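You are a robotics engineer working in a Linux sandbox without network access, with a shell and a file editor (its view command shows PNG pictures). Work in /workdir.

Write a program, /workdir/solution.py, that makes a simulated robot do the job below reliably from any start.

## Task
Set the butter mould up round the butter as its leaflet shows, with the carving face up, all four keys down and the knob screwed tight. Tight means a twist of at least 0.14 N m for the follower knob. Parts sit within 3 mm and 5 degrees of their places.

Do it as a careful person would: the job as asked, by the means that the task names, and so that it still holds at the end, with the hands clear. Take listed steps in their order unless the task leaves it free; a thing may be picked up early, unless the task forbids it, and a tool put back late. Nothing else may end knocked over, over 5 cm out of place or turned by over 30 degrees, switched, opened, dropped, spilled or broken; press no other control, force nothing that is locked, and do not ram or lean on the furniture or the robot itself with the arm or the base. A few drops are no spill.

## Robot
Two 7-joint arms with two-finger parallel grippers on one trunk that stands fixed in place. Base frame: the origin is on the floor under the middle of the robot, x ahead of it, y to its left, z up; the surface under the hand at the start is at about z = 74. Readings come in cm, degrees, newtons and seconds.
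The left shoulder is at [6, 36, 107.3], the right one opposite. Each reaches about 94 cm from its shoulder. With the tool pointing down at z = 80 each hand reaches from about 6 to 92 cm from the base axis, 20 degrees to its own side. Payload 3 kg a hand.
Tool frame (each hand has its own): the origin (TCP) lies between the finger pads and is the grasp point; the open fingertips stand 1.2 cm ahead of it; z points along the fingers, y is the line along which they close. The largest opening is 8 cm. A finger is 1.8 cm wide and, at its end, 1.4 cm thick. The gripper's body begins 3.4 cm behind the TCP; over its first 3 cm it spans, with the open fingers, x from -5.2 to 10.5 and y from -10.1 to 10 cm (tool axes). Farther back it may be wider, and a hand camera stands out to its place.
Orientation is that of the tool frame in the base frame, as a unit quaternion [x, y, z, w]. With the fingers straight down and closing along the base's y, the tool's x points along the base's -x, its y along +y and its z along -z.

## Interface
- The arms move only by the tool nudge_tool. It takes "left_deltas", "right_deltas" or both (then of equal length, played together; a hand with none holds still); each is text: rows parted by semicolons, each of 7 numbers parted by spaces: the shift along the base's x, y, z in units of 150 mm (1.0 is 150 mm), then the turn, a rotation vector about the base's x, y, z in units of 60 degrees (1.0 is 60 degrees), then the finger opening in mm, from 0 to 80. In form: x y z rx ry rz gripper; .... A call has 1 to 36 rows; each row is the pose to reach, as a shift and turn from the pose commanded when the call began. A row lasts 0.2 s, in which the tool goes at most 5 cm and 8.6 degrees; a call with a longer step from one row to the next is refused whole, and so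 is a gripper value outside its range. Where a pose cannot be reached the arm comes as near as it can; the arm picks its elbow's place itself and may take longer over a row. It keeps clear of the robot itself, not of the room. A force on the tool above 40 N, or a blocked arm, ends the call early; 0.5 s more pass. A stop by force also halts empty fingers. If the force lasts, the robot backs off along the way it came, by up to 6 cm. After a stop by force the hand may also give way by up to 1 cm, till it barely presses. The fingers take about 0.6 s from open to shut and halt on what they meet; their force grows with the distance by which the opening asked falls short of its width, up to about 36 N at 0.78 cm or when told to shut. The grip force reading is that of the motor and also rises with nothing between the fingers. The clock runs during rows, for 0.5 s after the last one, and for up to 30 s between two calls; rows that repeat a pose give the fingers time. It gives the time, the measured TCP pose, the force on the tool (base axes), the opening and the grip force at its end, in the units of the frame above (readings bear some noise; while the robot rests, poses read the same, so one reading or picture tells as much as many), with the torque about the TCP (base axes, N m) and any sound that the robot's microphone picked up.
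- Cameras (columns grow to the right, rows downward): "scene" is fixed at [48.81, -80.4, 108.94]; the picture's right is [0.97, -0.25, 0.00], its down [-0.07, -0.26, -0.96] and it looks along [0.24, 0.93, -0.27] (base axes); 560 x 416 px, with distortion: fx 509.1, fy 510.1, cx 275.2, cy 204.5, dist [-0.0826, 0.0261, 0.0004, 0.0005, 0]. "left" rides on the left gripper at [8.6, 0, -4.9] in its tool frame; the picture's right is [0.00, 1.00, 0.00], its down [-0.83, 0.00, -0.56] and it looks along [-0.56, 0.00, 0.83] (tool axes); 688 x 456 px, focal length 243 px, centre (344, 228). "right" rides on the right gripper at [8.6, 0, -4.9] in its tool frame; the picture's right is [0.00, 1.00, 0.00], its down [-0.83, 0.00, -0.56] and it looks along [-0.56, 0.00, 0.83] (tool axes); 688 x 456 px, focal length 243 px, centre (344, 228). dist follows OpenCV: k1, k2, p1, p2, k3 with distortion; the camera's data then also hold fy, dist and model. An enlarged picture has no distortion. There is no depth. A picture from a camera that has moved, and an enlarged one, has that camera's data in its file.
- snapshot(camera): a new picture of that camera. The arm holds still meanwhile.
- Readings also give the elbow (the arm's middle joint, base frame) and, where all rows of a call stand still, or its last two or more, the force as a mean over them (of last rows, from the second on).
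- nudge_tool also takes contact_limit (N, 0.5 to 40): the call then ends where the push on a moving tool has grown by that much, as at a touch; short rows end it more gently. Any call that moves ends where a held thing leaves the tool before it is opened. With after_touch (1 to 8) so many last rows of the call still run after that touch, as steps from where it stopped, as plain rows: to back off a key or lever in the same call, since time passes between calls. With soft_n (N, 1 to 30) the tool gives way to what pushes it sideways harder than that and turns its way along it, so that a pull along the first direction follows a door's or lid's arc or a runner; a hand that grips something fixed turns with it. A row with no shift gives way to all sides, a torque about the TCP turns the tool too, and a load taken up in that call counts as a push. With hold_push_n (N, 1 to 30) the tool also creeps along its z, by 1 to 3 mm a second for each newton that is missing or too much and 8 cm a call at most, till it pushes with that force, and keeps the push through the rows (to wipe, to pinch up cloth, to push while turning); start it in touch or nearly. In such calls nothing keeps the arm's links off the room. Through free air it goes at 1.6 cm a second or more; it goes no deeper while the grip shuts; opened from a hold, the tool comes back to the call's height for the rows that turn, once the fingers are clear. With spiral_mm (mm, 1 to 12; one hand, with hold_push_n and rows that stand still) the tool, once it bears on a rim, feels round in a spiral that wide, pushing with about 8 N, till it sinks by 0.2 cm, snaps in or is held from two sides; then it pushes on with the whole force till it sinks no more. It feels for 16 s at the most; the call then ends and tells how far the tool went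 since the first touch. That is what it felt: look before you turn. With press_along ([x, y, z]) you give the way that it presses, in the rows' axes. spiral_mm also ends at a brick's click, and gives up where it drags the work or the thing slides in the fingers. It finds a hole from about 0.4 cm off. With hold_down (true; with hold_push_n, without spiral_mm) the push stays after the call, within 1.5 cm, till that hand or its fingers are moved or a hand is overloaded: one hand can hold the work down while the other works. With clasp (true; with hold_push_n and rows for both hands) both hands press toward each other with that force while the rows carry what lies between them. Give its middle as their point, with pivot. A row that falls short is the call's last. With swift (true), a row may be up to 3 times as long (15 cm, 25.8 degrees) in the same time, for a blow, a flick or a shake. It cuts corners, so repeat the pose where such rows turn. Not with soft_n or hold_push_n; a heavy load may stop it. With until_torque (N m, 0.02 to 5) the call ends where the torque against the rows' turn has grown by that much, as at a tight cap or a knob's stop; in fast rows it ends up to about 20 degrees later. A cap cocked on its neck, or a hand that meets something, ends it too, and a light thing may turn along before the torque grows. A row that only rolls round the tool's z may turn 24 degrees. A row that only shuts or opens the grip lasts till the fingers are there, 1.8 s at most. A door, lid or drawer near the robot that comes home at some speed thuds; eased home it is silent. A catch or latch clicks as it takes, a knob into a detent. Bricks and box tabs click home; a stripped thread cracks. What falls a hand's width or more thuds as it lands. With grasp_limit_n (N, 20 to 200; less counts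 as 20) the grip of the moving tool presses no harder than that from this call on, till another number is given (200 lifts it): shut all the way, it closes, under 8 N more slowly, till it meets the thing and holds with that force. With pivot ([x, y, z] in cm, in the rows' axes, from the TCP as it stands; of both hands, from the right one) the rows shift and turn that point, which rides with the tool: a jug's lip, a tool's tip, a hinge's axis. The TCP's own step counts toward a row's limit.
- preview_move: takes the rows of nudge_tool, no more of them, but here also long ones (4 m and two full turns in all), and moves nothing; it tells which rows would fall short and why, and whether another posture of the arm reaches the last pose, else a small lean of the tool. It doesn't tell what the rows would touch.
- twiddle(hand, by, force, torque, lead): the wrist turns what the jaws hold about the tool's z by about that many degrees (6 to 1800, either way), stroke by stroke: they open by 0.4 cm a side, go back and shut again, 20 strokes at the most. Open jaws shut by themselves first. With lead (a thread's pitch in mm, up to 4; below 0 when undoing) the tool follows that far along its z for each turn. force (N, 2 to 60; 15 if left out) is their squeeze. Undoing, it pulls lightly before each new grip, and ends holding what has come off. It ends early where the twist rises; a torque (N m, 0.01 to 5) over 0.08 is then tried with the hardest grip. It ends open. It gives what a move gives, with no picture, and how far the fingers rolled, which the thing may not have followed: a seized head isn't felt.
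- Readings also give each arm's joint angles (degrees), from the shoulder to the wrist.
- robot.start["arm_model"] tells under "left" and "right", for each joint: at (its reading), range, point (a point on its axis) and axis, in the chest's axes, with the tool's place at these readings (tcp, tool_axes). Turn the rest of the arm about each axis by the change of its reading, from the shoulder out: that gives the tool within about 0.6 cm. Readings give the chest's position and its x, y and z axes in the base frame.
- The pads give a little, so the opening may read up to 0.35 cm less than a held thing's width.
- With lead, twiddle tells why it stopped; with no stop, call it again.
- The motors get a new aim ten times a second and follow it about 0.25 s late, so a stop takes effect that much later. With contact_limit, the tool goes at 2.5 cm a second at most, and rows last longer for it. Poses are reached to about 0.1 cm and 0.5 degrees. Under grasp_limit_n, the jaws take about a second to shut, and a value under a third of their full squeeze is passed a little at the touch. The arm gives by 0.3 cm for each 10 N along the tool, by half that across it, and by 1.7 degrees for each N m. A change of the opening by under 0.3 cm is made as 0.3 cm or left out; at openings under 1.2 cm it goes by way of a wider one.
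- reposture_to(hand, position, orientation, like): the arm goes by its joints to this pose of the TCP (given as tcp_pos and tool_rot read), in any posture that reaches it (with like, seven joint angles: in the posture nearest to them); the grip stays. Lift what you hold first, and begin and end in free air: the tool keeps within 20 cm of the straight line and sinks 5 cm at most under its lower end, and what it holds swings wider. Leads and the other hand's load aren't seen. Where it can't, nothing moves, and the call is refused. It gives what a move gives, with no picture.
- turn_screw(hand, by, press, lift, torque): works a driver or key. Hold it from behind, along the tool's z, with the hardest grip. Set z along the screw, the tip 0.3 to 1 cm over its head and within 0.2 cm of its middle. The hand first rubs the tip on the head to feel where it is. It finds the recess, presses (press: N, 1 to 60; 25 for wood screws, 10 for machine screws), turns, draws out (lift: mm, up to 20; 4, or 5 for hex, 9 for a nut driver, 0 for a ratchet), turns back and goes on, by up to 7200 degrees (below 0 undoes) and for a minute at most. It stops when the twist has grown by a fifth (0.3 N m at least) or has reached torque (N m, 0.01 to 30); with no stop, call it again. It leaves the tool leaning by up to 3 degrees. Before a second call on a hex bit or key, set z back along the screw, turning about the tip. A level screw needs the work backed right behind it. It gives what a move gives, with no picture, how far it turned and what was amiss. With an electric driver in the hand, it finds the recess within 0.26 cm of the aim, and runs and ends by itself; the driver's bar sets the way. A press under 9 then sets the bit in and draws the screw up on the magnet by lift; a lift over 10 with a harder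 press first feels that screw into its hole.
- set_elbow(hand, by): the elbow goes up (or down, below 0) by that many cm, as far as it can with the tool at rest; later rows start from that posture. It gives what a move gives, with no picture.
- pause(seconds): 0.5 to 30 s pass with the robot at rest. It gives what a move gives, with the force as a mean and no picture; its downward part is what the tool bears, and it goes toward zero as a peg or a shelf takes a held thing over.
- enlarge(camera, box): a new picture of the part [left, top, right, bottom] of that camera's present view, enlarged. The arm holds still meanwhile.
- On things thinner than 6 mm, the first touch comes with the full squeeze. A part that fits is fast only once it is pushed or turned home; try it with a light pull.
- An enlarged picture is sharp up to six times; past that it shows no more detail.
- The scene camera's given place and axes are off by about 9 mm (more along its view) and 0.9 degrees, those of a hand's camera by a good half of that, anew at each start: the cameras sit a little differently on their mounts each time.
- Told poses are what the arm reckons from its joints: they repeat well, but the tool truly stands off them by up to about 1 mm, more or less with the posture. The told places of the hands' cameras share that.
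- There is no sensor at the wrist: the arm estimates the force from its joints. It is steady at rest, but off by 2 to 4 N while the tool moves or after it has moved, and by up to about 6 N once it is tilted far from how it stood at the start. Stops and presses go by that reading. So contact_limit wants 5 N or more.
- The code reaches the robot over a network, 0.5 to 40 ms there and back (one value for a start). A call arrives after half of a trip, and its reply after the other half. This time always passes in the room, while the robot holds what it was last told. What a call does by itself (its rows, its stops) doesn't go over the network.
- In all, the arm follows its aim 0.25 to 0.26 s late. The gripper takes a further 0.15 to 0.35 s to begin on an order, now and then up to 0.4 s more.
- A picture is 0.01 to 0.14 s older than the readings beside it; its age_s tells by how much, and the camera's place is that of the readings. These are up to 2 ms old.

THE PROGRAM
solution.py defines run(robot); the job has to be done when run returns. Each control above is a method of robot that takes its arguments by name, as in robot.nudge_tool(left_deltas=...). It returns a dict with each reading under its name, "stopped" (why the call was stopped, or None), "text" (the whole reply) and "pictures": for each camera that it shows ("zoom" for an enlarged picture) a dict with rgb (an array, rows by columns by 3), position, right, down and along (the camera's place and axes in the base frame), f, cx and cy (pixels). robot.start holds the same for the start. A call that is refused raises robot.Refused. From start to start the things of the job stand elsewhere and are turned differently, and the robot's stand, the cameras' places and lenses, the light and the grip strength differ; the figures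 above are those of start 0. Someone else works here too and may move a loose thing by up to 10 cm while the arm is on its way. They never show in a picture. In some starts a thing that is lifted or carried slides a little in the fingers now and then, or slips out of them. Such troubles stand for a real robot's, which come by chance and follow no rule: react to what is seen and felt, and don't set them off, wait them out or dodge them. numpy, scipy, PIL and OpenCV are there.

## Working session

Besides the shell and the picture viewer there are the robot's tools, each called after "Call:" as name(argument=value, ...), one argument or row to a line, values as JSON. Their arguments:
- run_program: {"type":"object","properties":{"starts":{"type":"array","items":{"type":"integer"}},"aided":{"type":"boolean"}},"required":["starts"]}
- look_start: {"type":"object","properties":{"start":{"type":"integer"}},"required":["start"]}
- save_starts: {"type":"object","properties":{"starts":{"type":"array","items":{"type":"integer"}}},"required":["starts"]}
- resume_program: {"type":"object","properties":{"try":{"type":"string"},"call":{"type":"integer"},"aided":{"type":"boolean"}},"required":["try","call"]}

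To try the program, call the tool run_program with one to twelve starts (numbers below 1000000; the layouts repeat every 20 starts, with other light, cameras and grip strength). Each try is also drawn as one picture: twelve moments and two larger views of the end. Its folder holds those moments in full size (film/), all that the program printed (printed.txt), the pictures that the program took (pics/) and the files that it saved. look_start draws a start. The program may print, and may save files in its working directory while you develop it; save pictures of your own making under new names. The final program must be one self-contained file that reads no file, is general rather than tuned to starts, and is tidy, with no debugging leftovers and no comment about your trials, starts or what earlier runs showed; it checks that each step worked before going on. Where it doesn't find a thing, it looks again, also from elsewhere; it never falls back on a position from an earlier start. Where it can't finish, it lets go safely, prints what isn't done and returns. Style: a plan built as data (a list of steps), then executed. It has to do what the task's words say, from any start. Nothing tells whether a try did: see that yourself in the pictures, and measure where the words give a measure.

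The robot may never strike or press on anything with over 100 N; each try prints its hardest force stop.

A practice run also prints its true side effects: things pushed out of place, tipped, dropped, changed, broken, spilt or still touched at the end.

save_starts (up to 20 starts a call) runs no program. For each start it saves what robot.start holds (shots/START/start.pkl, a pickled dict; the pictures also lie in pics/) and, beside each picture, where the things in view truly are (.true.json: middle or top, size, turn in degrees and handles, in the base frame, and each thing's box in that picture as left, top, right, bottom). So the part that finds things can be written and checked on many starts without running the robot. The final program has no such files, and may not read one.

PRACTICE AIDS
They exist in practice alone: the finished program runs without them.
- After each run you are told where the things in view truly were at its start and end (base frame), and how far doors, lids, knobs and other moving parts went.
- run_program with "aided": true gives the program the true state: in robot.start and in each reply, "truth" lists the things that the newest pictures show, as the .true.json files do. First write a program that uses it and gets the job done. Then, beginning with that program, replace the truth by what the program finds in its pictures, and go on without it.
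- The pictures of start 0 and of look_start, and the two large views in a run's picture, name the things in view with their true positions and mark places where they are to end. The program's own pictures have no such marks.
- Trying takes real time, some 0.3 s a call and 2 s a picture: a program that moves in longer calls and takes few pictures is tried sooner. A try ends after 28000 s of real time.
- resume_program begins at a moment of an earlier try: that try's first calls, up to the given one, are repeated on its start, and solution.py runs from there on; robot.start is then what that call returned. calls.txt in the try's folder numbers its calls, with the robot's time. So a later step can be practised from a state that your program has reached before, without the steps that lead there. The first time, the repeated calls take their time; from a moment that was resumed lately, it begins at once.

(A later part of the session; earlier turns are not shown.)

```bash
cd /workdir && cut -c1-230 runs/010_start0/log.txt | head -120
```

```text
 > survey call 0 t 0.0
  best_in rack 0.79 rack@[71.32 25.82 75.16]/-91/t0 (5s)
  best_in sole 0.91 sole@[74.13 -1.2  75.4 ]/90/t0 (3s)
  best_in board 0.70 board@[ 70.43 -25.76  74.59]/92/t0 
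  best_in leaflet 0.84 leaflet@[97.87 -4.42 87.25]/-92/t0 (4s)
  best_in plate 0.94 plate@[ 70.92 -25.75  76.19]/92/t4 
  best_in butter 0.92 butter@[ 79.05 -21.99  77.2 ]/88/t1 
  best_in follower 0.86 follower@[ 56.21 -28.63  77.17]/141/t7 
  best_in knob 0.96 knob@[60.29 16.47 77.27]/164/t90 
  calibrate left [-0.15 -0.38  0.45 -0.06 -0.16 -0.24] rac 119/123 end 164/181 end 154/175 sid 116/138 sid 77/96 key 51/61 key 50/62 key 51/61 key 49/63 sol 222/292 boa 37/82 
  calibrate right [ 0.18 -0.02  0.24 -0.27  0.24  0.38] rac 93/97 end 59/66 sid 64/77 sid 22/28 key 49/60 key 48/61 key 49/61 key 52/62 sol 251/292 boa 83/116 (4s)
 > bring_sole_near call 19 t 60.3
  free_slide [-10.96  -0.96   0.  ] 
  confirm v8 True sole@[74.5  -0.89 75.41]/90/t0 step[-0.   -0.   -0.02 -0.1  -0.06 -0.01] sol 261/290 true[ 0.1  -0.01 -0.01] 
  > relocate sole@[64.03 -1.38 75.41]/90/t0 call 26 t 79.4
   best_in sole 0.80 sole@[65.59 -1.37 75.42]/90/t0 
  free_slide [-1.97 -0.35  0.  ] 
  confirm v12 True sole@[65.56 -1.39 75.38]/90/t0 step[-0.03 -0.02 -0.04  0.02 -0.    0.02] sol 234/290 true[ 0.14 -0.01  0.02] 
  > relocate sole@[64.69 -1.39 75.39]/90/t0 call 37 t 101.5
   best_in sole 0.80 sole@[65.53 -1.35 75.41]/90/t0 
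  free_slide [-1.99 -0.17  0.  ] 
  confirm v16 True sole@[65.53 -1.39 75.4 ]/90/t0 step[-0.02  0.03  0.    0.04  0.01 -0.04] sol 233/290 true[ 0.07 -0.01 -0.  ] 
  > relocate sole@[64.63 -1.4  75.39]/90/t0 call 48 t 123.1
   best_in sole 0.79 sole@[65.45 -1.39 75.42]/90/t0 
  free_slide [-0.98  0.17  0.  ] 
  confirm v20 True sole@[65.43 -1.39 75.38]/90/t0 step[-0.06  0.   -0.04  0.03  0.   -0.03] sol 233/290 true[ 0.07 -0.01  0.02] 
  !! bring_sole_near the sole does not slide into reach
 Traceback (most recent call last):
  File "solution.py", line 1488, in run
    try: _run(Spy(robot))
         ~~~~^^^^^^^^^^^^
  File "solution.py", line 1406, in run
    getattr(job, action)(*details)
    ~~~~~~~~~~~~~~~~~~~~^^^^^^^^^^
  File "solution.py", line 1432, in g
    try: r=f(self,*a,**k)
           ~^^^^^^^^^^^^^
  File "solution.py", line 1202, in bring_sole_near
    raise Trouble("the sole does not slide into reach")
<run_path>.Trouble: the sole does not slide into reach

 end, calls 59 cpu 42
```

```bash
cd /workdir && wc -l src/*.py dev/*.py && cat src/a_geom.py src/b_parts.py
```

```text
  211 src/a_geom.py
  146 src/b_parts.py
  305 src/c_vision.py
  157 src/d_arm.py
  133 src/e_grasp.py
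  167 src/f_bench.py
  271 src/g_job.py
   18 src/h_run.py
   42 dev/base.py
   32 dev/e1.py
   25 dev/e2.py
   66 dev/e3.py
   83 dev/hooks.py
   10 dev/lay.py
   15 dev/m1.py
   68 dev/m2.py
   33 dev/m3.py
   11 dev/m4.py
   17 dev/t1.py
   12 dev/t2.py
   41 dev/vt.py
   17 dev/x0.py
   15 dev/x1.py
   38 dev/x2.py
 1933 total
"""Sets up the butter mould: ends, print plate, butter, sides, keys, follower, knob.

Lengths are in cm and angles in degrees unless a name says otherwise. A pose is a 4x4 matrix.
"""
import itertools

import cv2
import numpy as np
from scipy.ndimage import maximum_filter
from scipy.spatial import ConvexHull
from scipy.spatial.transform import Rotation

X, Y, Z = np.eye(3)
TABLE = 74.0


# ---------------------------------------------------------------- poses

def rot(axis, degrees):
    return Rotation.from_rotvec(np.radians(degrees) * np.asarray(axis, float)).as_matrix()


def rotvec(R):
    """Rotation vector in degrees."""
    return Rotation.from_matrix(R).as_rotvec(degrees=True)


def pose(p=(0, 0, 0), R=np.eye(3)):
    T = np.eye(4)
    T[:3, :3], T[:3, 3] = R, p
    return T


def flat(x, y, z, yaw=0.0):
    return pose((x, y, z), rot(Z, yaw))


def inv(T):
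    return pose(-T[:3, :3].T @ T[:3, 3], T[:3, :3].T)


def apply(T, points):
    return np.asarray(points, float) @ T[:3, :3].T + T[:3, 3]


def shifted(T, by):
    return pose(T[:3, 3] + by, T[:3, :3])


def moved(T, step):
    """T shifted by step[:3] and turned about its own origin by step[3:], in base axes."""
    return pose(T[:3, 3] + step[:3], rot(step[3:], 1.0) @ T[:3, :3])


def step_between(A, B):
    return np.r_[B[:3, 3] - A[:3, 3], rotvec(B[:3, :3] @ A[:3, :3].T)]


def yaw_of(T):
    return np.degrees(np.arctan2(T[1, 0], T[0, 0]))


def tilt_of(T):
    return np.degrees(np.arccos(np.clip(T[2, 2], -1, 1)))


def unit(v):
    v = np.asarray(v, float)
    return v / np.maximum(np.linalg.norm(v, axis=-1, keepdims=True), 1e-12)


def size(v):
    return float(np.linalg.norm(v))


# ---------------------------------------------------------------- shapes

class Solid:
    """A convex piece, given by points on its hull."""

    def __init__(self, points):
        self.hull = ConvexHull(np.asarray(points, float))
        self.corners = self.hull.points[self.hull.vertices]
        _, first = np.unique(self.hull.equations.round(4) + 0.0, axis=0, return_index=True)
        self.planes = self.hull.equations[first]
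        self.centre = (self.corners.min(0) + self.corners.max(0)) / 2
        self.radius = np.linalg.norm(self.corners - self.centre, axis=1).max()

    def distance(self, points):
        """Signed distance; a little too small off edges and corners."""
        return (points @ self.planes[:, :3].T + self.planes[:, 3]).max(-1)

    def edges(self):
        hull = self.hull
        for i, others in enumerate(hull.neighbors):
            for k, j in enumerate(others):
                n1, n2 = hull.equations[i, :3], hull.equations[j, :3]
                if i < j and n1 @ n2 < 0.9999:
                    a, b = hull.points[np.delete(hull.simplices[i], k)]
                    yield a, b, n1, n2

    def hides(self, eye, points, margin):
        """Which of the points lie behind this piece, grown by the margin, as seen from the eye."""
        rays = points - eye
        reach = np.linalg.norm(rays, axis=1)
        rays = rays / reach[:, None]
        off = self.centre - eye
        near = np.flatnonzero(off @ off - (rays @ off) ** 2 < (self.radius + 2 * margin) ** 2)
        slope = rays[near] @ self.planes[:, :3].T
        slope[np.abs(slope) < 1e-9] = 1e-9
        t = (margin - self.planes[:, :3] @ eye - self.planes[:, 3]) / slope
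        enter = np.where(slope < 0, t, 0).max(1)
        leave = np.minimum(np.where(slope > 0, t, 1e9).min(1), reach[near])
        hidden = np.zeros(len(points), bool)
        hidden[near] = leave - enter > 0.06
        return hidden


def span(v):
    return (-v, v) if np.isscalar(v) else v


def corners(x, y, z):
    """Corners of a box; a single number stands for the span from minus to plus it."""
    return np.array(list(itertools.product(span(x), span(y), span(z))), float)


def box(x, y, z):
    return Solid(corners(x, y, z))


def rounded_box(x, y, z, radius):
    inner = corners(*[(span(v)[0] + radius, span(v)[1] - radius) for v in (x, y, z)])
    ball = unit([d for d in itertools.product((0, 0.58, 1), repeat=3) if max(d) == 1])
    return Solid([c + radius * np.sign(c - inner.mean(0)) * d for c in inner for d in ball])


def circle(radius, z, n=24):
    a = np.arange(n) * 2 * np.pi / n
    return np.c_[radius * np.cos(a), radius * np.sin(a), np.full(n, z)]


def lathe(*profile):
    return Solid(np.vstack([circle(r, z) for r, z in profile]))


class Shape:
    """Convex pieces, and points along the edges that a picture of them can show."""

    def __init__(self, solids, spacing, marks=()):
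        self.solids = solids
        self.corners = np.vstack([s.corners for s in solids])
        self.centre = (self.corners.min(0) + self.corners.max(0)) / 2
        self.radius = np.linalg.norm(self.corners - self.centre, axis=1).max()
        self.inner = np.vstack([(s.corners + s.centre) / 2 for s in solids])
        rows = []
        edges = [e for s in solids for e in s.edges()]
        for a, b, n1, n2 in edges:
            rows += [np.r_[p, unit(b - a), n1, n2, w] for p, w in self._along(a, b, spacing)]
        rows = np.array(rows)
        rows = rows[self._on_crease(rows[:, :3], rows[:, 3:6]) | (np.sum(rows[:, 6:9] * rows[:, 9:12], 1) > 0.82)]
        for loop, normal in marks:
            for a, b in zip(loop, np.roll(loop, -1, 0)):
                rows = np.vstack([rows] + [np.r_[p, unit(b - a), normal, -normal, w] for p, w in self._along(a, b, spacing)])
        rows = rows[np.sort(np.unique(rows[:, :3].round(3) + 0.0, axis=0, return_index=True)[1])]
        self.points, self.tangents, self.n1, self.n2 = rows[:, :12].reshape(-1, 4, 3).transpose(1, 0, 2)
        self.weights = rows[:, 12]
        self.smooth = np.sum(self.n1 * self.n2, 1) > 0.82

    @staticmethod
    def _along(a, b, spacing):
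        n = max(1, round(size(b - a) / spacing))
        return [(a + (b - a) * (k + 0.5) / n, min(1.0, size(b - a) / n / spacing)) for k in range(n)]

    def _on_crease(self, points, tangents):
        """False where two pieces join flush, so that no edge shows."""
        u = unit(np.cross(tangents, [0.31, 0.53, 0.79]))
        v = np.cross(tangents, u)
        ring = circle(0.01, 0, 48)
        probes = points[:, None] + ring[:, :1] * u[:, None] + ring[:, 1:2] * v[:, None]
        share = (self.distance(probes) < 1e-6).mean(1)
        return (np.abs(share - 0.5) > 0.05) & (share < 0.95)

    def distance(self, points):
        return np.min([s.distance(points) for s in self.solids], axis=0)

    def hides(self, eye, points, margin=0.0):
        return np.any([s.hides(eye, points, margin) for s in self.solids], axis=0)

    def outline(self, eye):
        """Indices of the edge points that the eye sees, were nothing else in the way."""
        rays = self.points - eye
        rim = np.sum(rays * self.n1, 1) * np.sum(rays * self.n2, 1) < 0
        index = np.flatnonzero(rim | ~self.smooth)
        return index[~self.hides(eye, self.points[index])]


def clearance(these, those, enough=3.0):
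    """The gap between two lists of (shape, pose), up to enough; below zero where they overlap."""
    gap = enough
    for (a, A), (b, B) in itertools.product(these, those):
        if size(apply(A, a.centre) - apply(B, b.centre)) - a.radius - b.radius < gap:
            for first, second, T in ((a, b, inv(B) @ A), (b, a, inv(A) @ B)):
                points = apply(T, first.points)
                points = points[np.linalg.norm(points - second.centre, axis=1) < second.radius + gap]
                gap = min(gap, second.distance(points).min(initial=gap))
    return gap


def lowest(these):
    return min(apply(T, shape.corners)[:, 2].min() for shape, T in these)


# ---------------------------------------------------------------- the parts
# Each has its origin in the middle of its foot and its x along the mould's length.

def sole_shape():
    solids = [box(12, 9.2, (0, 1.8)), box(6.98, 3.01, (1.8, 2.5))]
    for s in (-1, 1):
        solids += [box(12, (3.01 * s, 9.2 * s), (1.8, 2.8)), box((8.82 * s, 12 * s), 3.01, (1.8, 2.8))]
    return Shape(solids, 0.6)


def end_shape():
    solids = [Solid(np.vstack([corners(0.9, 3.0, (0.2, 7.4)), corners(0.7, 2.8, (0, 0.2))]))]
    z = (4.4, 6.2)
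    for s in (-1, 1):
        solids += [box(0.9, (3.0 * s, 4.47 * s), z), box((0.42 * s, 0.9 * s), (4.47, 5.31), z),
                   box((0.42 * s, 0.9 * s), (-4.47, -5.31), z),
                   Solid(np.vstack([corners(0.9, (5.31 * s, 6.2 * s), z), corners(0.6, (6.2 * s, 6.6 * s), (4.7, 5.9))]))]
    return Shape(solids, 0.35)


def side_shape():
    z = (3.3, 5.3)
    solids = [box(10.8, 0.7, (0, z[0])), box(10.8, 0.7, (z[1], 6.4)), box(6.9, 0.7, z)]
    solids += [box((8.9 * s, 10.8 * s), 0.7, z) for s in (-1, 1)]
    return Shape(solids, 0.5)


def key_shape():
    shaft = Solid(np.vstack([corners(0.4, 0.4, (0.25, 2.8)), corners(0.2, 0.2, (0, 0.25))]))
    return Shape([shaft, rounded_box(1.1, 0.4, (2.8, 5.6), 0.12)], 0.25)


def plate_shape():
    def leaf(stalk, tip, width):
        a, b = np.r_[stalk, 1.15], np.r_[tip, 1.15]
        aside = width * unit(np.cross(Z, b - a))
        sides = ((0, 0), (0.3, 0.9), (0.62, 0.95), (1, 0), (0.62, -0.95), (0.3, -0.9))
        return np.array([a + (b - a) * u + aside * v for u, v in sides]), Z

    marks = [leaf(0.35 * d, 2.1 * d, 0.4) for d in circle(1, 0, 8)[:, :2]]
    marks += [leaf((s * x, 0), (s * (x + 1.05), t * 1.03), 0.31)
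              for x in (2.45, 3.33, 4.2, 5.08) for s in (-1, 1) for t in (-1, 1)]
    return Shape([box(6.9, 2.9, (0, 1.14))], 0.5, marks)


def butter_shape():
    return Shape([rounded_box(6.5, 2.7, (0, 4.2), 0.3)], 0.5)


def follower_shape():
    stud = lathe((0.4, 2.55), (0.4, 3.2), (0.3, 3.3))
    return Shape([box(6.85, 2.9, (0, 1.2)), rounded_box(5.0, 1.0, (0.9, 2.55), 0.15), stud], 0.5)


def knob_shape():
    foot = lathe((1.1, 0), (1.2, 0.1), (1.2, 1.0), (1.02, 1.6))
    head = lathe((1.02, 1.6), (1.72, 2.3), (1.8, 2.5), (1.78, 3.7), (1.6, 4.05), (1.25, 4.25), (0.5, 4.4))
    return Shape([foot, head], 0.3, [(circle(0.48, 0, 12), -Z)])


def leaflet_shape():
    return Shape([Solid(np.vstack([corners(21, (0, 0.3), (0, 0.05)), corners(21, (13.4, 13.7), (26.45, 26.5))]))], 1.0)


UPRIGHT = np.eye(3)


class Kind:
    """What a sort of thing is like: its shape, the hue that sets it off, and how it may lie."""

    def __init__(self, shape, hue, contrast, patch=None, rests=(), headings=180):
        self.shape, self.hue, self.contrast = shape, hue, contrast
        self.patch = shape.corners if patch is None else patch
        self.rests = [(UPRIGHT, headings)] + list(rests)


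KINDS = {
    "sole": Kind(sole_shape(), "red", 0.08),
    "rack": Kind(Shape([box(12.5, 14.5, (0, 1.8))], 0.8), "blue", 0.3),
    "board": Kind(Shape([box(9, 14.5, (0, 1.2))], 0.8), "blue", 0.3),
    "leaflet": Kind(leaflet_shape(), "white", 0.2, corners(21, (0, 4), (0, 8)), headings=360),
    "end": Kind(end_shape(), "red", 0.15, corners(0.9, 3, (0, 7.4)), [(rot(Y, 90), 360)]),
    "side": Kind(side_shape(), "red", np.inf, rests=[(rot(X, 90), 360)]),
    "key": Kind(key_shape(), "dark", 0.6, corners(1.1, 0.4, (2.8, 5.6)), [(rot(X, 90), 360)]),
    "plate": Kind(plate_shape(), "dark", 0.25, corners(6, 1, 1.15 + np.array([0, 0.01]))),
    "butter": Kind(butter_shape(), "yellow", 0.2),
    "follower": Kind(follower_shape(), "red", 0.12, corners(5, 1, (1.2, 2.55))),
    "knob": Kind(knob_shape(), "red", 0.15, rests=[(rot(X, 85), 360), (rot(X, 180), 1)], headings=1),
}

FITTINGS = ("sole", "rack", "board", "leaflet")

# Where the parts stand in their rack, and where they belong on the sole.
RACK_SLOTS = {"end": [flat(x, -5.5, 0.8) for x in (-3, -9)],
              "side": [flat(0, y, 0.8) for y in (6.5, 12)],
              "key": [flat(x, y, 0.4) for y in (-5, 0) for x in (9.5, 3.5)]}
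PLACES = {"end": [flat(x, 0, 1.8) for x in (-7.9, 7.9)],
          "plate": [flat(0, 0, 2.5)],
          "butter": [flat(0, 0, 3.7)],
          "side": [flat(0, y, 2.8) for y in (-3.72, 3.72)],
          "key": [flat(x, y, 5.2) for x in (-7.9, 7.9) for y in (-4.89, 4.89)],
          "follower": [flat(0, 0, 7.9)],
          "knob": [flat(0, 0, 10.45)]}


class Thing:
    def __init__(self, kind, T):
        self.kind, self.shape, self.T = kind, KINDS[kind].shape, T
        self.riders = []

    def move_to(self, T):
        """The riders, which are the parts that sit in this thing, go along."""
        for rider in self.riders:
            rider.T = T @ inv(self.T) @ rider.T
        self.T = T

    @property
    def p(self):
        return self.T[:3, 3]

    @property
    def centre(self):
        return apply(self.T, self.shape.centre)


def bodies(things):
    return [(t.shape, t.T) for t in things]


# ---------------------------------------------------------------- the gripper, in its tool frame

FINGER = Shape([Solid(np.vstack([corners(0.9, (0, 1.5), (-0.7, 0.9)), corners(0.6, (0, 1.5), (0.9, 1.2))])),
                Solid(np.vstack([corners(0.9, (0.9, 1.5), (-0.8, -0.7)), corners(1.1, (1.6, 2.7), (-3.0, -2.5))])),
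                box(1.1, (0.2, 2.7), (-3.5, -2.9))], 0.5)
PALM = Shape([box(2.4, 10.2, (-12, -3.4)), box((-5.2, -2.4), 1.8, (-8.8, -4.8)), lathe((5, -26), (5, -10.5))], 0.8)
CAMERA = Shape([Solid([(x, y, z) for y in (-1.5, 1.5) for x, z in ((9.7, -4.5), (11.5, -7.2), (7.2, -6.3), (3, -11))])], 0.8)


def fingers(tool, gap):
    return [(FINGER, tool @ pose((0, s * gap / 2, 0), rot(Z, 90 - 90 * s))) for s in (1, -1)]


def gripper(tool, gap):
    return fingers(tool, gap) + [(PALM, tool), (CAMERA, tool)]
```

```bash
cd /workdir && cat src/c_vision.py
```

```text
# ---------------------------------------------------------------- seeing

COARSE, FINE = (0.8, 0.5, 0.25, 0.1, 0.05), (0.3, 0.15, 0.08, 0.05)


class Mount:
    """How a hand's camera truly sits, as a correction to its told pose (in the camera's axes)."""

    def __init__(self):
        self.error = np.zeros(6)


class View:
    """One picture of a hand's camera; the blockers are the robot's own parts that may be in it."""

    def __init__(self, picture, mount, blockers):
        axes = Rotation.from_matrix(np.array([picture[k] for k in ("right", "down", "along")]).T).as_matrix()
        self.told = pose(picture["position"], axes)
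        self.f, self.middle = picture["f"], np.array([picture["cx"], picture["cy"]]) - 0.5
        self.rgb = np.asarray(picture["rgb"])[..., :3]
        self.smooth = cv2.GaussianBlur(self.rgb.astype(np.float32), (0, 0), 0.8)
        self.mount, self.blockers = mount, blockers
        self.error = np.zeros(6)

    @property
    def T(self):
        return self.told @ moved(np.eye(4), self.mount.error + self.error)

    @property
    def eye(self):
        return self.T[:3, 3]

    def project(self, points):
        q = apply(inv(self.T), points)
        return q[..., :2] / np.maximum(q[..., 2:], 0.1) * self.f + self.middle

    def shows(self, points, others=(), margin=4):
        """Which points are in the picture and behind neither the fingers nor the other things."""
        pixels = self.project(points)
        seen = np.all((pixels > margin) & (pixels < np.array(self.rgb.shape[1::-1]) - 1 - margin), axis=1)
        for blockers, grown in ((bodies(others), 0.0), (self.blockers, 0.15)):
            for shape, T in blockers:
                seen[seen] = ~shape.hides(apply(inv(T), self.eye), apply(inv(T), points[seen]), grown)
        return seen

    def edge_points(self, thing, others=()):
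        index = thing.shape.outline(apply(inv(thing.T), self.eye))
        return index[self.shows(apply(thing.T, thing.shape.points[index]), [t for t in others if t is not thing])]

    def across(self, points, tangents):
        """Pixels of edge points, and the unit normals of their edges in the picture."""
        pixels = self.project(points)
        along = unit(self.project(points + 0.01 * tangents) - pixels)
        return pixels, along[..., ::-1] * [-1, 1]

    def edge_strength(self, pixels, normals, reach):
        """Offsets along the normals, and how much of an edge lies at each (0 to 1)."""
        offsets = np.arange(-reach - 1, reach + 1.01, 0.5)
        line = pixels[:, None] + offsets[:, None] * normals[:, None]
        colours = 0
        for aside in (-2.0, 0.0, 2.0):
            at = (line + aside * (normals[:, ::-1] * [1, -1])[:, None]).astype(np.float32)
            colours = colours + cv2.remap(self.smooth, at[..., 0], at[..., 1], cv2.INTER_LINEAR,
                                          borderMode=cv2.BORDER_REPLICATE) / 3
        level = cv2.blur(colours, (13, 1))[:, 1:-1] + 12
        change = contrast((colours[:, 2:] - colours[:, :-2]) / level)
        return offsets[1:-1], np.linalg.norm(change, axis=-1)


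def contrast(change):
    """Relative changes of red, green and blue as one of brightness and two of hue, which count more."""
    return change @ np.array([[0.4, 2.0, 0.0], [0.4, -2.0, -1.0], [0.2, 0.0, 1.0]], np.float32)


def match_edges(view, thing, index, tolerance):
    """For each edge point the likeliest edge of the picture: its pixel, normal and weight."""
    points = apply(thing.T, thing.shape.points[index])
    pixels, normals = view.across(points, thing.shape.tangents[index] @ thing.T[:3, :3].T)
    scale = view.f / np.linalg.norm(points - view.eye, axis=1)
    sigma = np.maximum(tolerance * scale, 1.2)
    offsets, strength = view.edge_strength(pixels, normals, min(40, np.ceil(2.5 * sigma.max())))
    before, here, after = strength[:, :-2], strength[:, 1:-1], strength[:, 2:]
    merit = (here >= before) * (here > after) * here ** 2 / (here ** 2 + 0.05 ** 2) * here ** 0.25
    merit = merit * np.exp(-0.5 * (offsets[1:-1] / sigma[:, None]) ** 2)
    k = (np.arange(len(index)), merit.argmax(1))
    bend = np.minimum(before[k] - 2 * here[k] + after[k], -1e-9)
    offset = offsets[1:-1][k[1]] + np.clip(0.25 * (before[k] - after[k]) / bend, -0.25, 0.25)
    weight = here[k] ** 2 / (here[k] ** 2 + 0.04 ** 2) * (merit[k] > 0.01)
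    return pixels + offset[:, None] * normals, normals, weight * thing.shape.weights[index], sigma


class Prior:
    """What is known of a thing's pose before a fit: its spread along and about the given axes."""

    def __init__(self, T, shift, turn, axes=np.eye(3)):
        self.T = T
        frame = np.kron(np.eye(2), axes)
        self.information = frame @ np.diag(np.r_[np.broadcast_to(shift, 3), np.broadcast_to(turn, 3)] ** -2.0) @ frame.T


def on_table(thing, spread):
    """The prior of a thing that lies flat on the table."""
    return Prior(flat(*thing.p[:2], TABLE, yaw_of(thing.T)), (spread, spread, 0.08), (0.15, 0.15, 8 * spread))


def fit(views, priors, others=(), tolerances=FINE, calibrate=False):
    """Moves the things (the keys of priors, with their riders) until their edges lie on those of the pictures.

    With several views each may shift by the arm's error; with calibrate the cameras' mounts are fitted too.
    Returns for each thing and rider how many of its visible edge points were found, and their number.
    """
    carriers = {t: carrier for carrier in priors for t in [carrier] + carrier.riders}
    scene = list(carriers) + [t for t in others if t not in carriers]
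    spreads = {v: np.repeat([0.04, 0.06], 3) for v in views if len(views) > 1}
    spreads.update({v.mount: np.repeat([0.5, 0.6], 3) for v in views if calibrate})
    slot = {x: slice(6 * i, 6 * i + 6) for i, x in enumerate(list(priors) + list(spreads))}
    for stage, tolerance in enumerate(tolerances):
        if stage % 2 == 0:
            visible = {(v, t): v.edge_points(t, scene) for v in views for t in carriers}
        for _ in range(2):
            matches = [(v, t, i) + match_edges(v, t, i, tolerance) for (v, t), i in visible.items() if len(i)]
            for _ in range(3):
                support = fit_step(matches, carriers, priors, spreads, slot)
    return support


def fit_step(matches, carriers, priors, spreads, slot):
    H, g = np.zeros((6 * len(slot),) * 2), np.zeros(6 * len(slot))
    support = {t: np.zeros(2) for t in carriers}
    for view, thing, index, pixels, normals, weight, sigma in matches:
        T = view.T
        points = apply(thing.T, thing.shape.points[index])
        q = apply(inv(T), points)
        miss = np.sum((pixels - view.project(points)) * normals, 1)
        pull = np.c_[normals, -np.sum(normals * q[:, :2], 1) / q[:, 2]] * view.f / q[:, 2:]
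        push = pull @ T[:3, :3].T
        J = np.zeros((len(index), len(g)))
        J[:, slot[carriers[thing]]] = np.c_[push, np.radians(np.cross(points - carriers[thing].p, push))]
        for x in (view, view.mount):
            if x in slot:
                J[:, slot[x]] = -np.c_[pull, np.radians(np.cross(q, pull))]
        w = weight / (1 + (miss / (0.6 * sigma)) ** 2) ** 2 / np.maximum(sigma, 1.5) ** 2
        H += J.T @ (J * w[:, None])
        g += J.T @ (w * miss)
        support[thing] += np.sum(weight * (np.abs(miss) < 0.9 * sigma)), thing.shape.weights[index].sum()
    for thing, prior in priors.items():
        H[slot[thing], slot[thing]] += prior.information
        g[slot[thing]] += prior.information @ step_between(thing.T, prior.T)
    for x, spread in spreads.items():
        H[slot[x], slot[x]] += np.diag(spread ** -2.0)
        g[slot[x]] -= x.error / spread ** 2
    step = np.linalg.solve(H, g)
    for thing in priors:
        thing.move_to(moved(thing.T, step[slot[thing]]))
    for x in spreads:
        x.error = x.error + step[slot[x]]
    return support


def share_found(*supports):
    """The share of the visible edges that were found; too few of them count against it."""
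    hits, count = np.sum(supports, axis=0)
    return hits / max(count, 20.0)


def hue_of(rgb, name):
    r, g, b = np.moveaxis(np.log(rgb + 4), -1, 0)
    return {"red": r - g - 0.6 * (g - b), "yellow": g - b - 1.6 * np.maximum(r - g, 0), "dark": -g,
            "blue": np.clip(b - r, -0.3, 0.2), "white": -np.clip(np.abs(r - b), 0.1, 0.5)}[name]


def onto_level(points, eye, z):
    """Where the rays from the eye through the points meet the level z."""
    return eye + (points - eye) * ((z - eye[2]) / np.minimum(points[..., 2:] - eye[2], -0.1))


def patch_probes(kind, T, eye):
    """Points that the eye sees within the thing's coloured patch, and points just around it."""
    patch = apply(T, KINDS[kind].patch)
    ring = onto_level(patch, eye, patch[:, 2].mean())
    ring = ring[ConvexHull(ring[:, :2], qhull_options="QJ").vertices]
    ring = np.vstack([ring, ring[:1]])
    run = np.r_[0, np.cumsum(np.linalg.norm(np.diff(ring, axis=0), axis=1))]
    ring = np.array([np.interp(np.linspace(0, run[-1], 16, endpoint=False), run, c) for c in ring.T]).T
    outward = unit(np.cross(np.roll(ring, -1, 0) - np.roll(ring, 1, 0), Z))
    return ring + (ring.mean(0) - ring) * np.tile([0.3, 0.6], 8)[:, None], ring + 0.8 * outward


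def hue_merit(view, thing):
    """From -1 to 1: how well the thing's hue stands out from what lies around it."""
    kind, levels = KINDS[thing.kind], []
    for points in patch_probes(thing.kind, thing.T, view.eye):
        u, v = view.project(points[view.shows(points)]).round().astype(int).T
        if len(u) < 4:
            return 0.0
        levels.append(hue_of(view.smooth[v, u], kind.hue).mean())
    return float(np.clip((levels[0] - levels[1]) / kind.contrast, -1, 1))


class Overhead:
    """A view redrawn as a map of a part of the table, in which a shape can be slid about."""

    CELL, STRIDE, MARGIN, DIRECTIONS = 0.2, 0.4, 16.0, 12

    def __init__(self, view, middle, reach, known):
        self.view, self.eye, self.middle = view, view.eye, np.r_[middle[:2], TABLE]
        self.shifts = [np.arange(-r, r + 0.01, self.STRIDE) for r in reach]
        self.half = np.add(reach, self.MARGIN)
        xs, ys = [np.arange(-half, half, self.CELL) for half in self.half]
        grid = self.middle + xs[:, None, None] * X + ys[None, :, None] * Y
        pixels = view.project(grid).astype(np.float32)
        detail = max(0.8, 0.4 * self.CELL * view.f / size(self.middle - self.eye))
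        picture = cv2.GaussianBlur(view.rgb.astype(np.float32), (0, 0), detail)
        self.rgb = cv2.remap(picture, pixels[..., 0], pixels[..., 1], cv2.INTER_LINEAR, borderMode=cv2.BORDER_REPLICATE)
        coarse = grid[::3, ::3]
        seen = view.shows(coarse.reshape(-1, 3)).reshape(coarse.shape[:2])
        self.seen = seen.repeat(3, 0).repeat(3, 1)[:len(xs), :len(ys)]
        level = cv2.blur(self.rgb, (5, 5)) + 12
        dx, dy = [contrast(np.gradient(self.rgb, axis=k) / level) for k in (0, 1)]
        angles = np.arange(self.DIRECTIONS) * np.pi / self.DIRECTIONS
        change = np.array([np.linalg.norm(dx * float(np.cos(a)) + dy * float(np.sin(a)), axis=-1) for a in angles])
        change = np.maximum(change - 1.5 * np.roll(change, self.DIRECTIONS // 2, 0), 0)
        edges = np.array([cv2.blur(cv2.dilate(c / (c + 0.05), np.ones((3, 3))), (3, 3)) for c in change])
        self.edges = np.where(self.seen & ~self.explained(known), edges, 0.2).astype(np.float32)

    def cells(self, points, k, shifts):
        """The map's rows (k = 0) or columns in which the points show, for each of their shifts along that axis."""
        scale = (TABLE - self.eye[2]) / np.minimum(points[:, 2:] - self.eye[2], -0.1)
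        at = self.eye[k] + (points[:, k:k + 1] + shifts - self.eye[k]) * scale - self.middle[k] + self.half[k]
        return np.clip(at / self.CELL + 0.5, 0, self.seen.shape[k] - 1).astype(int)

    def directions(self, points, tangents):
        along = onto_level(points + 0.01 * tangents, self.eye, 0) - onto_level(points, self.eye, 0)
        return np.round(np.arctan2(along[:, 0], -along[:, 1]) * self.DIRECTIONS / np.pi).astype(int) % self.DIRECTIONS

    def explained(self, known):
        """For each direction, the cells that hold an edge of a known thing."""
        taken = np.zeros((self.DIRECTIONS,) + self.seen.shape, bool)
        for thing in known:
            index = self.view.edge_points(thing, known)
            points = apply(thing.T, thing.shape.points[index])
            direction = self.directions(points, thing.shape.tangents[index] @ thing.T[:3, :3].T)
            taken[direction, self.cells(points, 0, 0)[:, 0], self.cells(points, 1, 0)[:, 0]] = True
        return maximum_filter(taken, (3, 5, 5), mode=("wrap", "nearest", "nearest"))

    def gather(self, maps, which, points):
        """The mean of the maps at the points, for every shift of the points."""
        rows, columns = [self.cells(points, k, self.shifts[k]) for k in (0, 1)]
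        return sum(maps[w][a][:, b] for w, a, b in zip(which, rows, columns)) / len(points)

    def candidates(self, name, rests):
        """Yields a score and a pose for the best places of that kind of thing, lying on the table."""
        kind, shape = KINDS[name], KINDS[name].shape
        hue = hue_of(self.rgb, kind.hue)
        hue = np.where(self.seen, hue, np.median(hue))[None]
        for rest, headings in rests:
            poses, best, which = [], -np.inf, 0
            for yaw in np.arange(0, headings, np.clip(45 / shape.radius, 3, 15)):
                R = rot(Z, yaw) @ rest
                T = pose(self.middle - np.r_[(R @ shape.centre)[:2], (shape.corners @ R[2]).min()], R)
                index = shape.outline(apply(inv(T), self.eye))
                share = np.cumsum(shape.weights[index] * np.where(apply(T, shape.points[index])[:, 2] < TABLE + 10, 1, 0.01))
                index = index[np.searchsorted(share, np.linspace(0, share[-1], 70, endpoint=False))]
                points = apply(T, shape.points[index])
                inside, around = [self.gather(hue, [0] * 16, p) for p in patch_probes(name, T, self.eye)]
                score = self.gather(self.edges, self.directions(points, shape.tangents[index] @ R.T), points)
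                score += 0.25 * np.clip((inside - around) / kind.contrast, -1, 1)
                best, which = np.maximum(score, best), np.where(score > best, len(poses), which)
                poses.append(T)
            for i, j in np.argwhere(best == maximum_filter(best, 5)):
                yield best[i, j], shifted(poses[which[i, j]], (self.shifts[0][i], self.shifts[1][j], 0))


def raised_onto(thing, eye, others):
    """The pose of a thing on the table, moved toward the eye until it lies on whatever stands there."""
    shifts = np.arange(10, -0.1, -0.2)[:, None] * (eye - thing.centre) / (eye[2] - thing.centre[2])
    feet = np.r_[thing.centre[:2], TABLE - 0.01] + shifts
    inside = np.any([feet[:, 2] < TABLE] + [t.shape.distance(apply(inv(t.T), feet)) < 0 for t in others], axis=0)
    return shifted(thing.T, shifts[inside.argmax()])


def settle(views, thing, others):
    """Fits a roughly placed thing; returns how sure it is that it lies there (about 0 to 1)."""
    prior = on_table(thing, 1.5) if thing.kind in FITTINGS else Prior(thing.T, (1.5, 1.5, 0.8), (8, 8, 15))
    share = share_found(*fit(views, {thing: prior}, others, COARSE).values())
    hue = np.mean([hue_merit(v, thing) for v in views]) if np.isfinite(KINDS[thing.kind].contrast) else 0.7
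    inner = apply(thing.T, thing.shape.inner)
    clash = np.any([inner[:, 2] < TABLE] + [t.shape.distance(apply(inv(t.T), inner)) < 0 for t in others if t is not thing], axis=0)
    return 0.75 * share + 0.25 * hue - 0.5 * max(0.0, clash.mean() - 0.3)


def search(view, name, middle, reach, others, rests=None, tries=8):
    """The likeliest things of that kind within reach (along x and y) of the middle, each with how sure it is."""
    found = Overhead(view, middle, reach, others).candidates(name, rests or KINDS[name].rests)
    results, twins = [], [t for t in others if t.kind == name]
    for _, T in sorted(found, key=lambda candidate: -candidate[0])[:tries]:
        thing = Thing(name, T)
        if name not in FITTINGS:
            thing.T = raised_onto(thing, view.eye, others)
        sureness = settle([view], thing, others)
        if all(size(thing.centre - t.centre) > 1 for t in twins):
            results.append((sureness, thing))
    return sorted(results, key=lambda result: -result[0])
```

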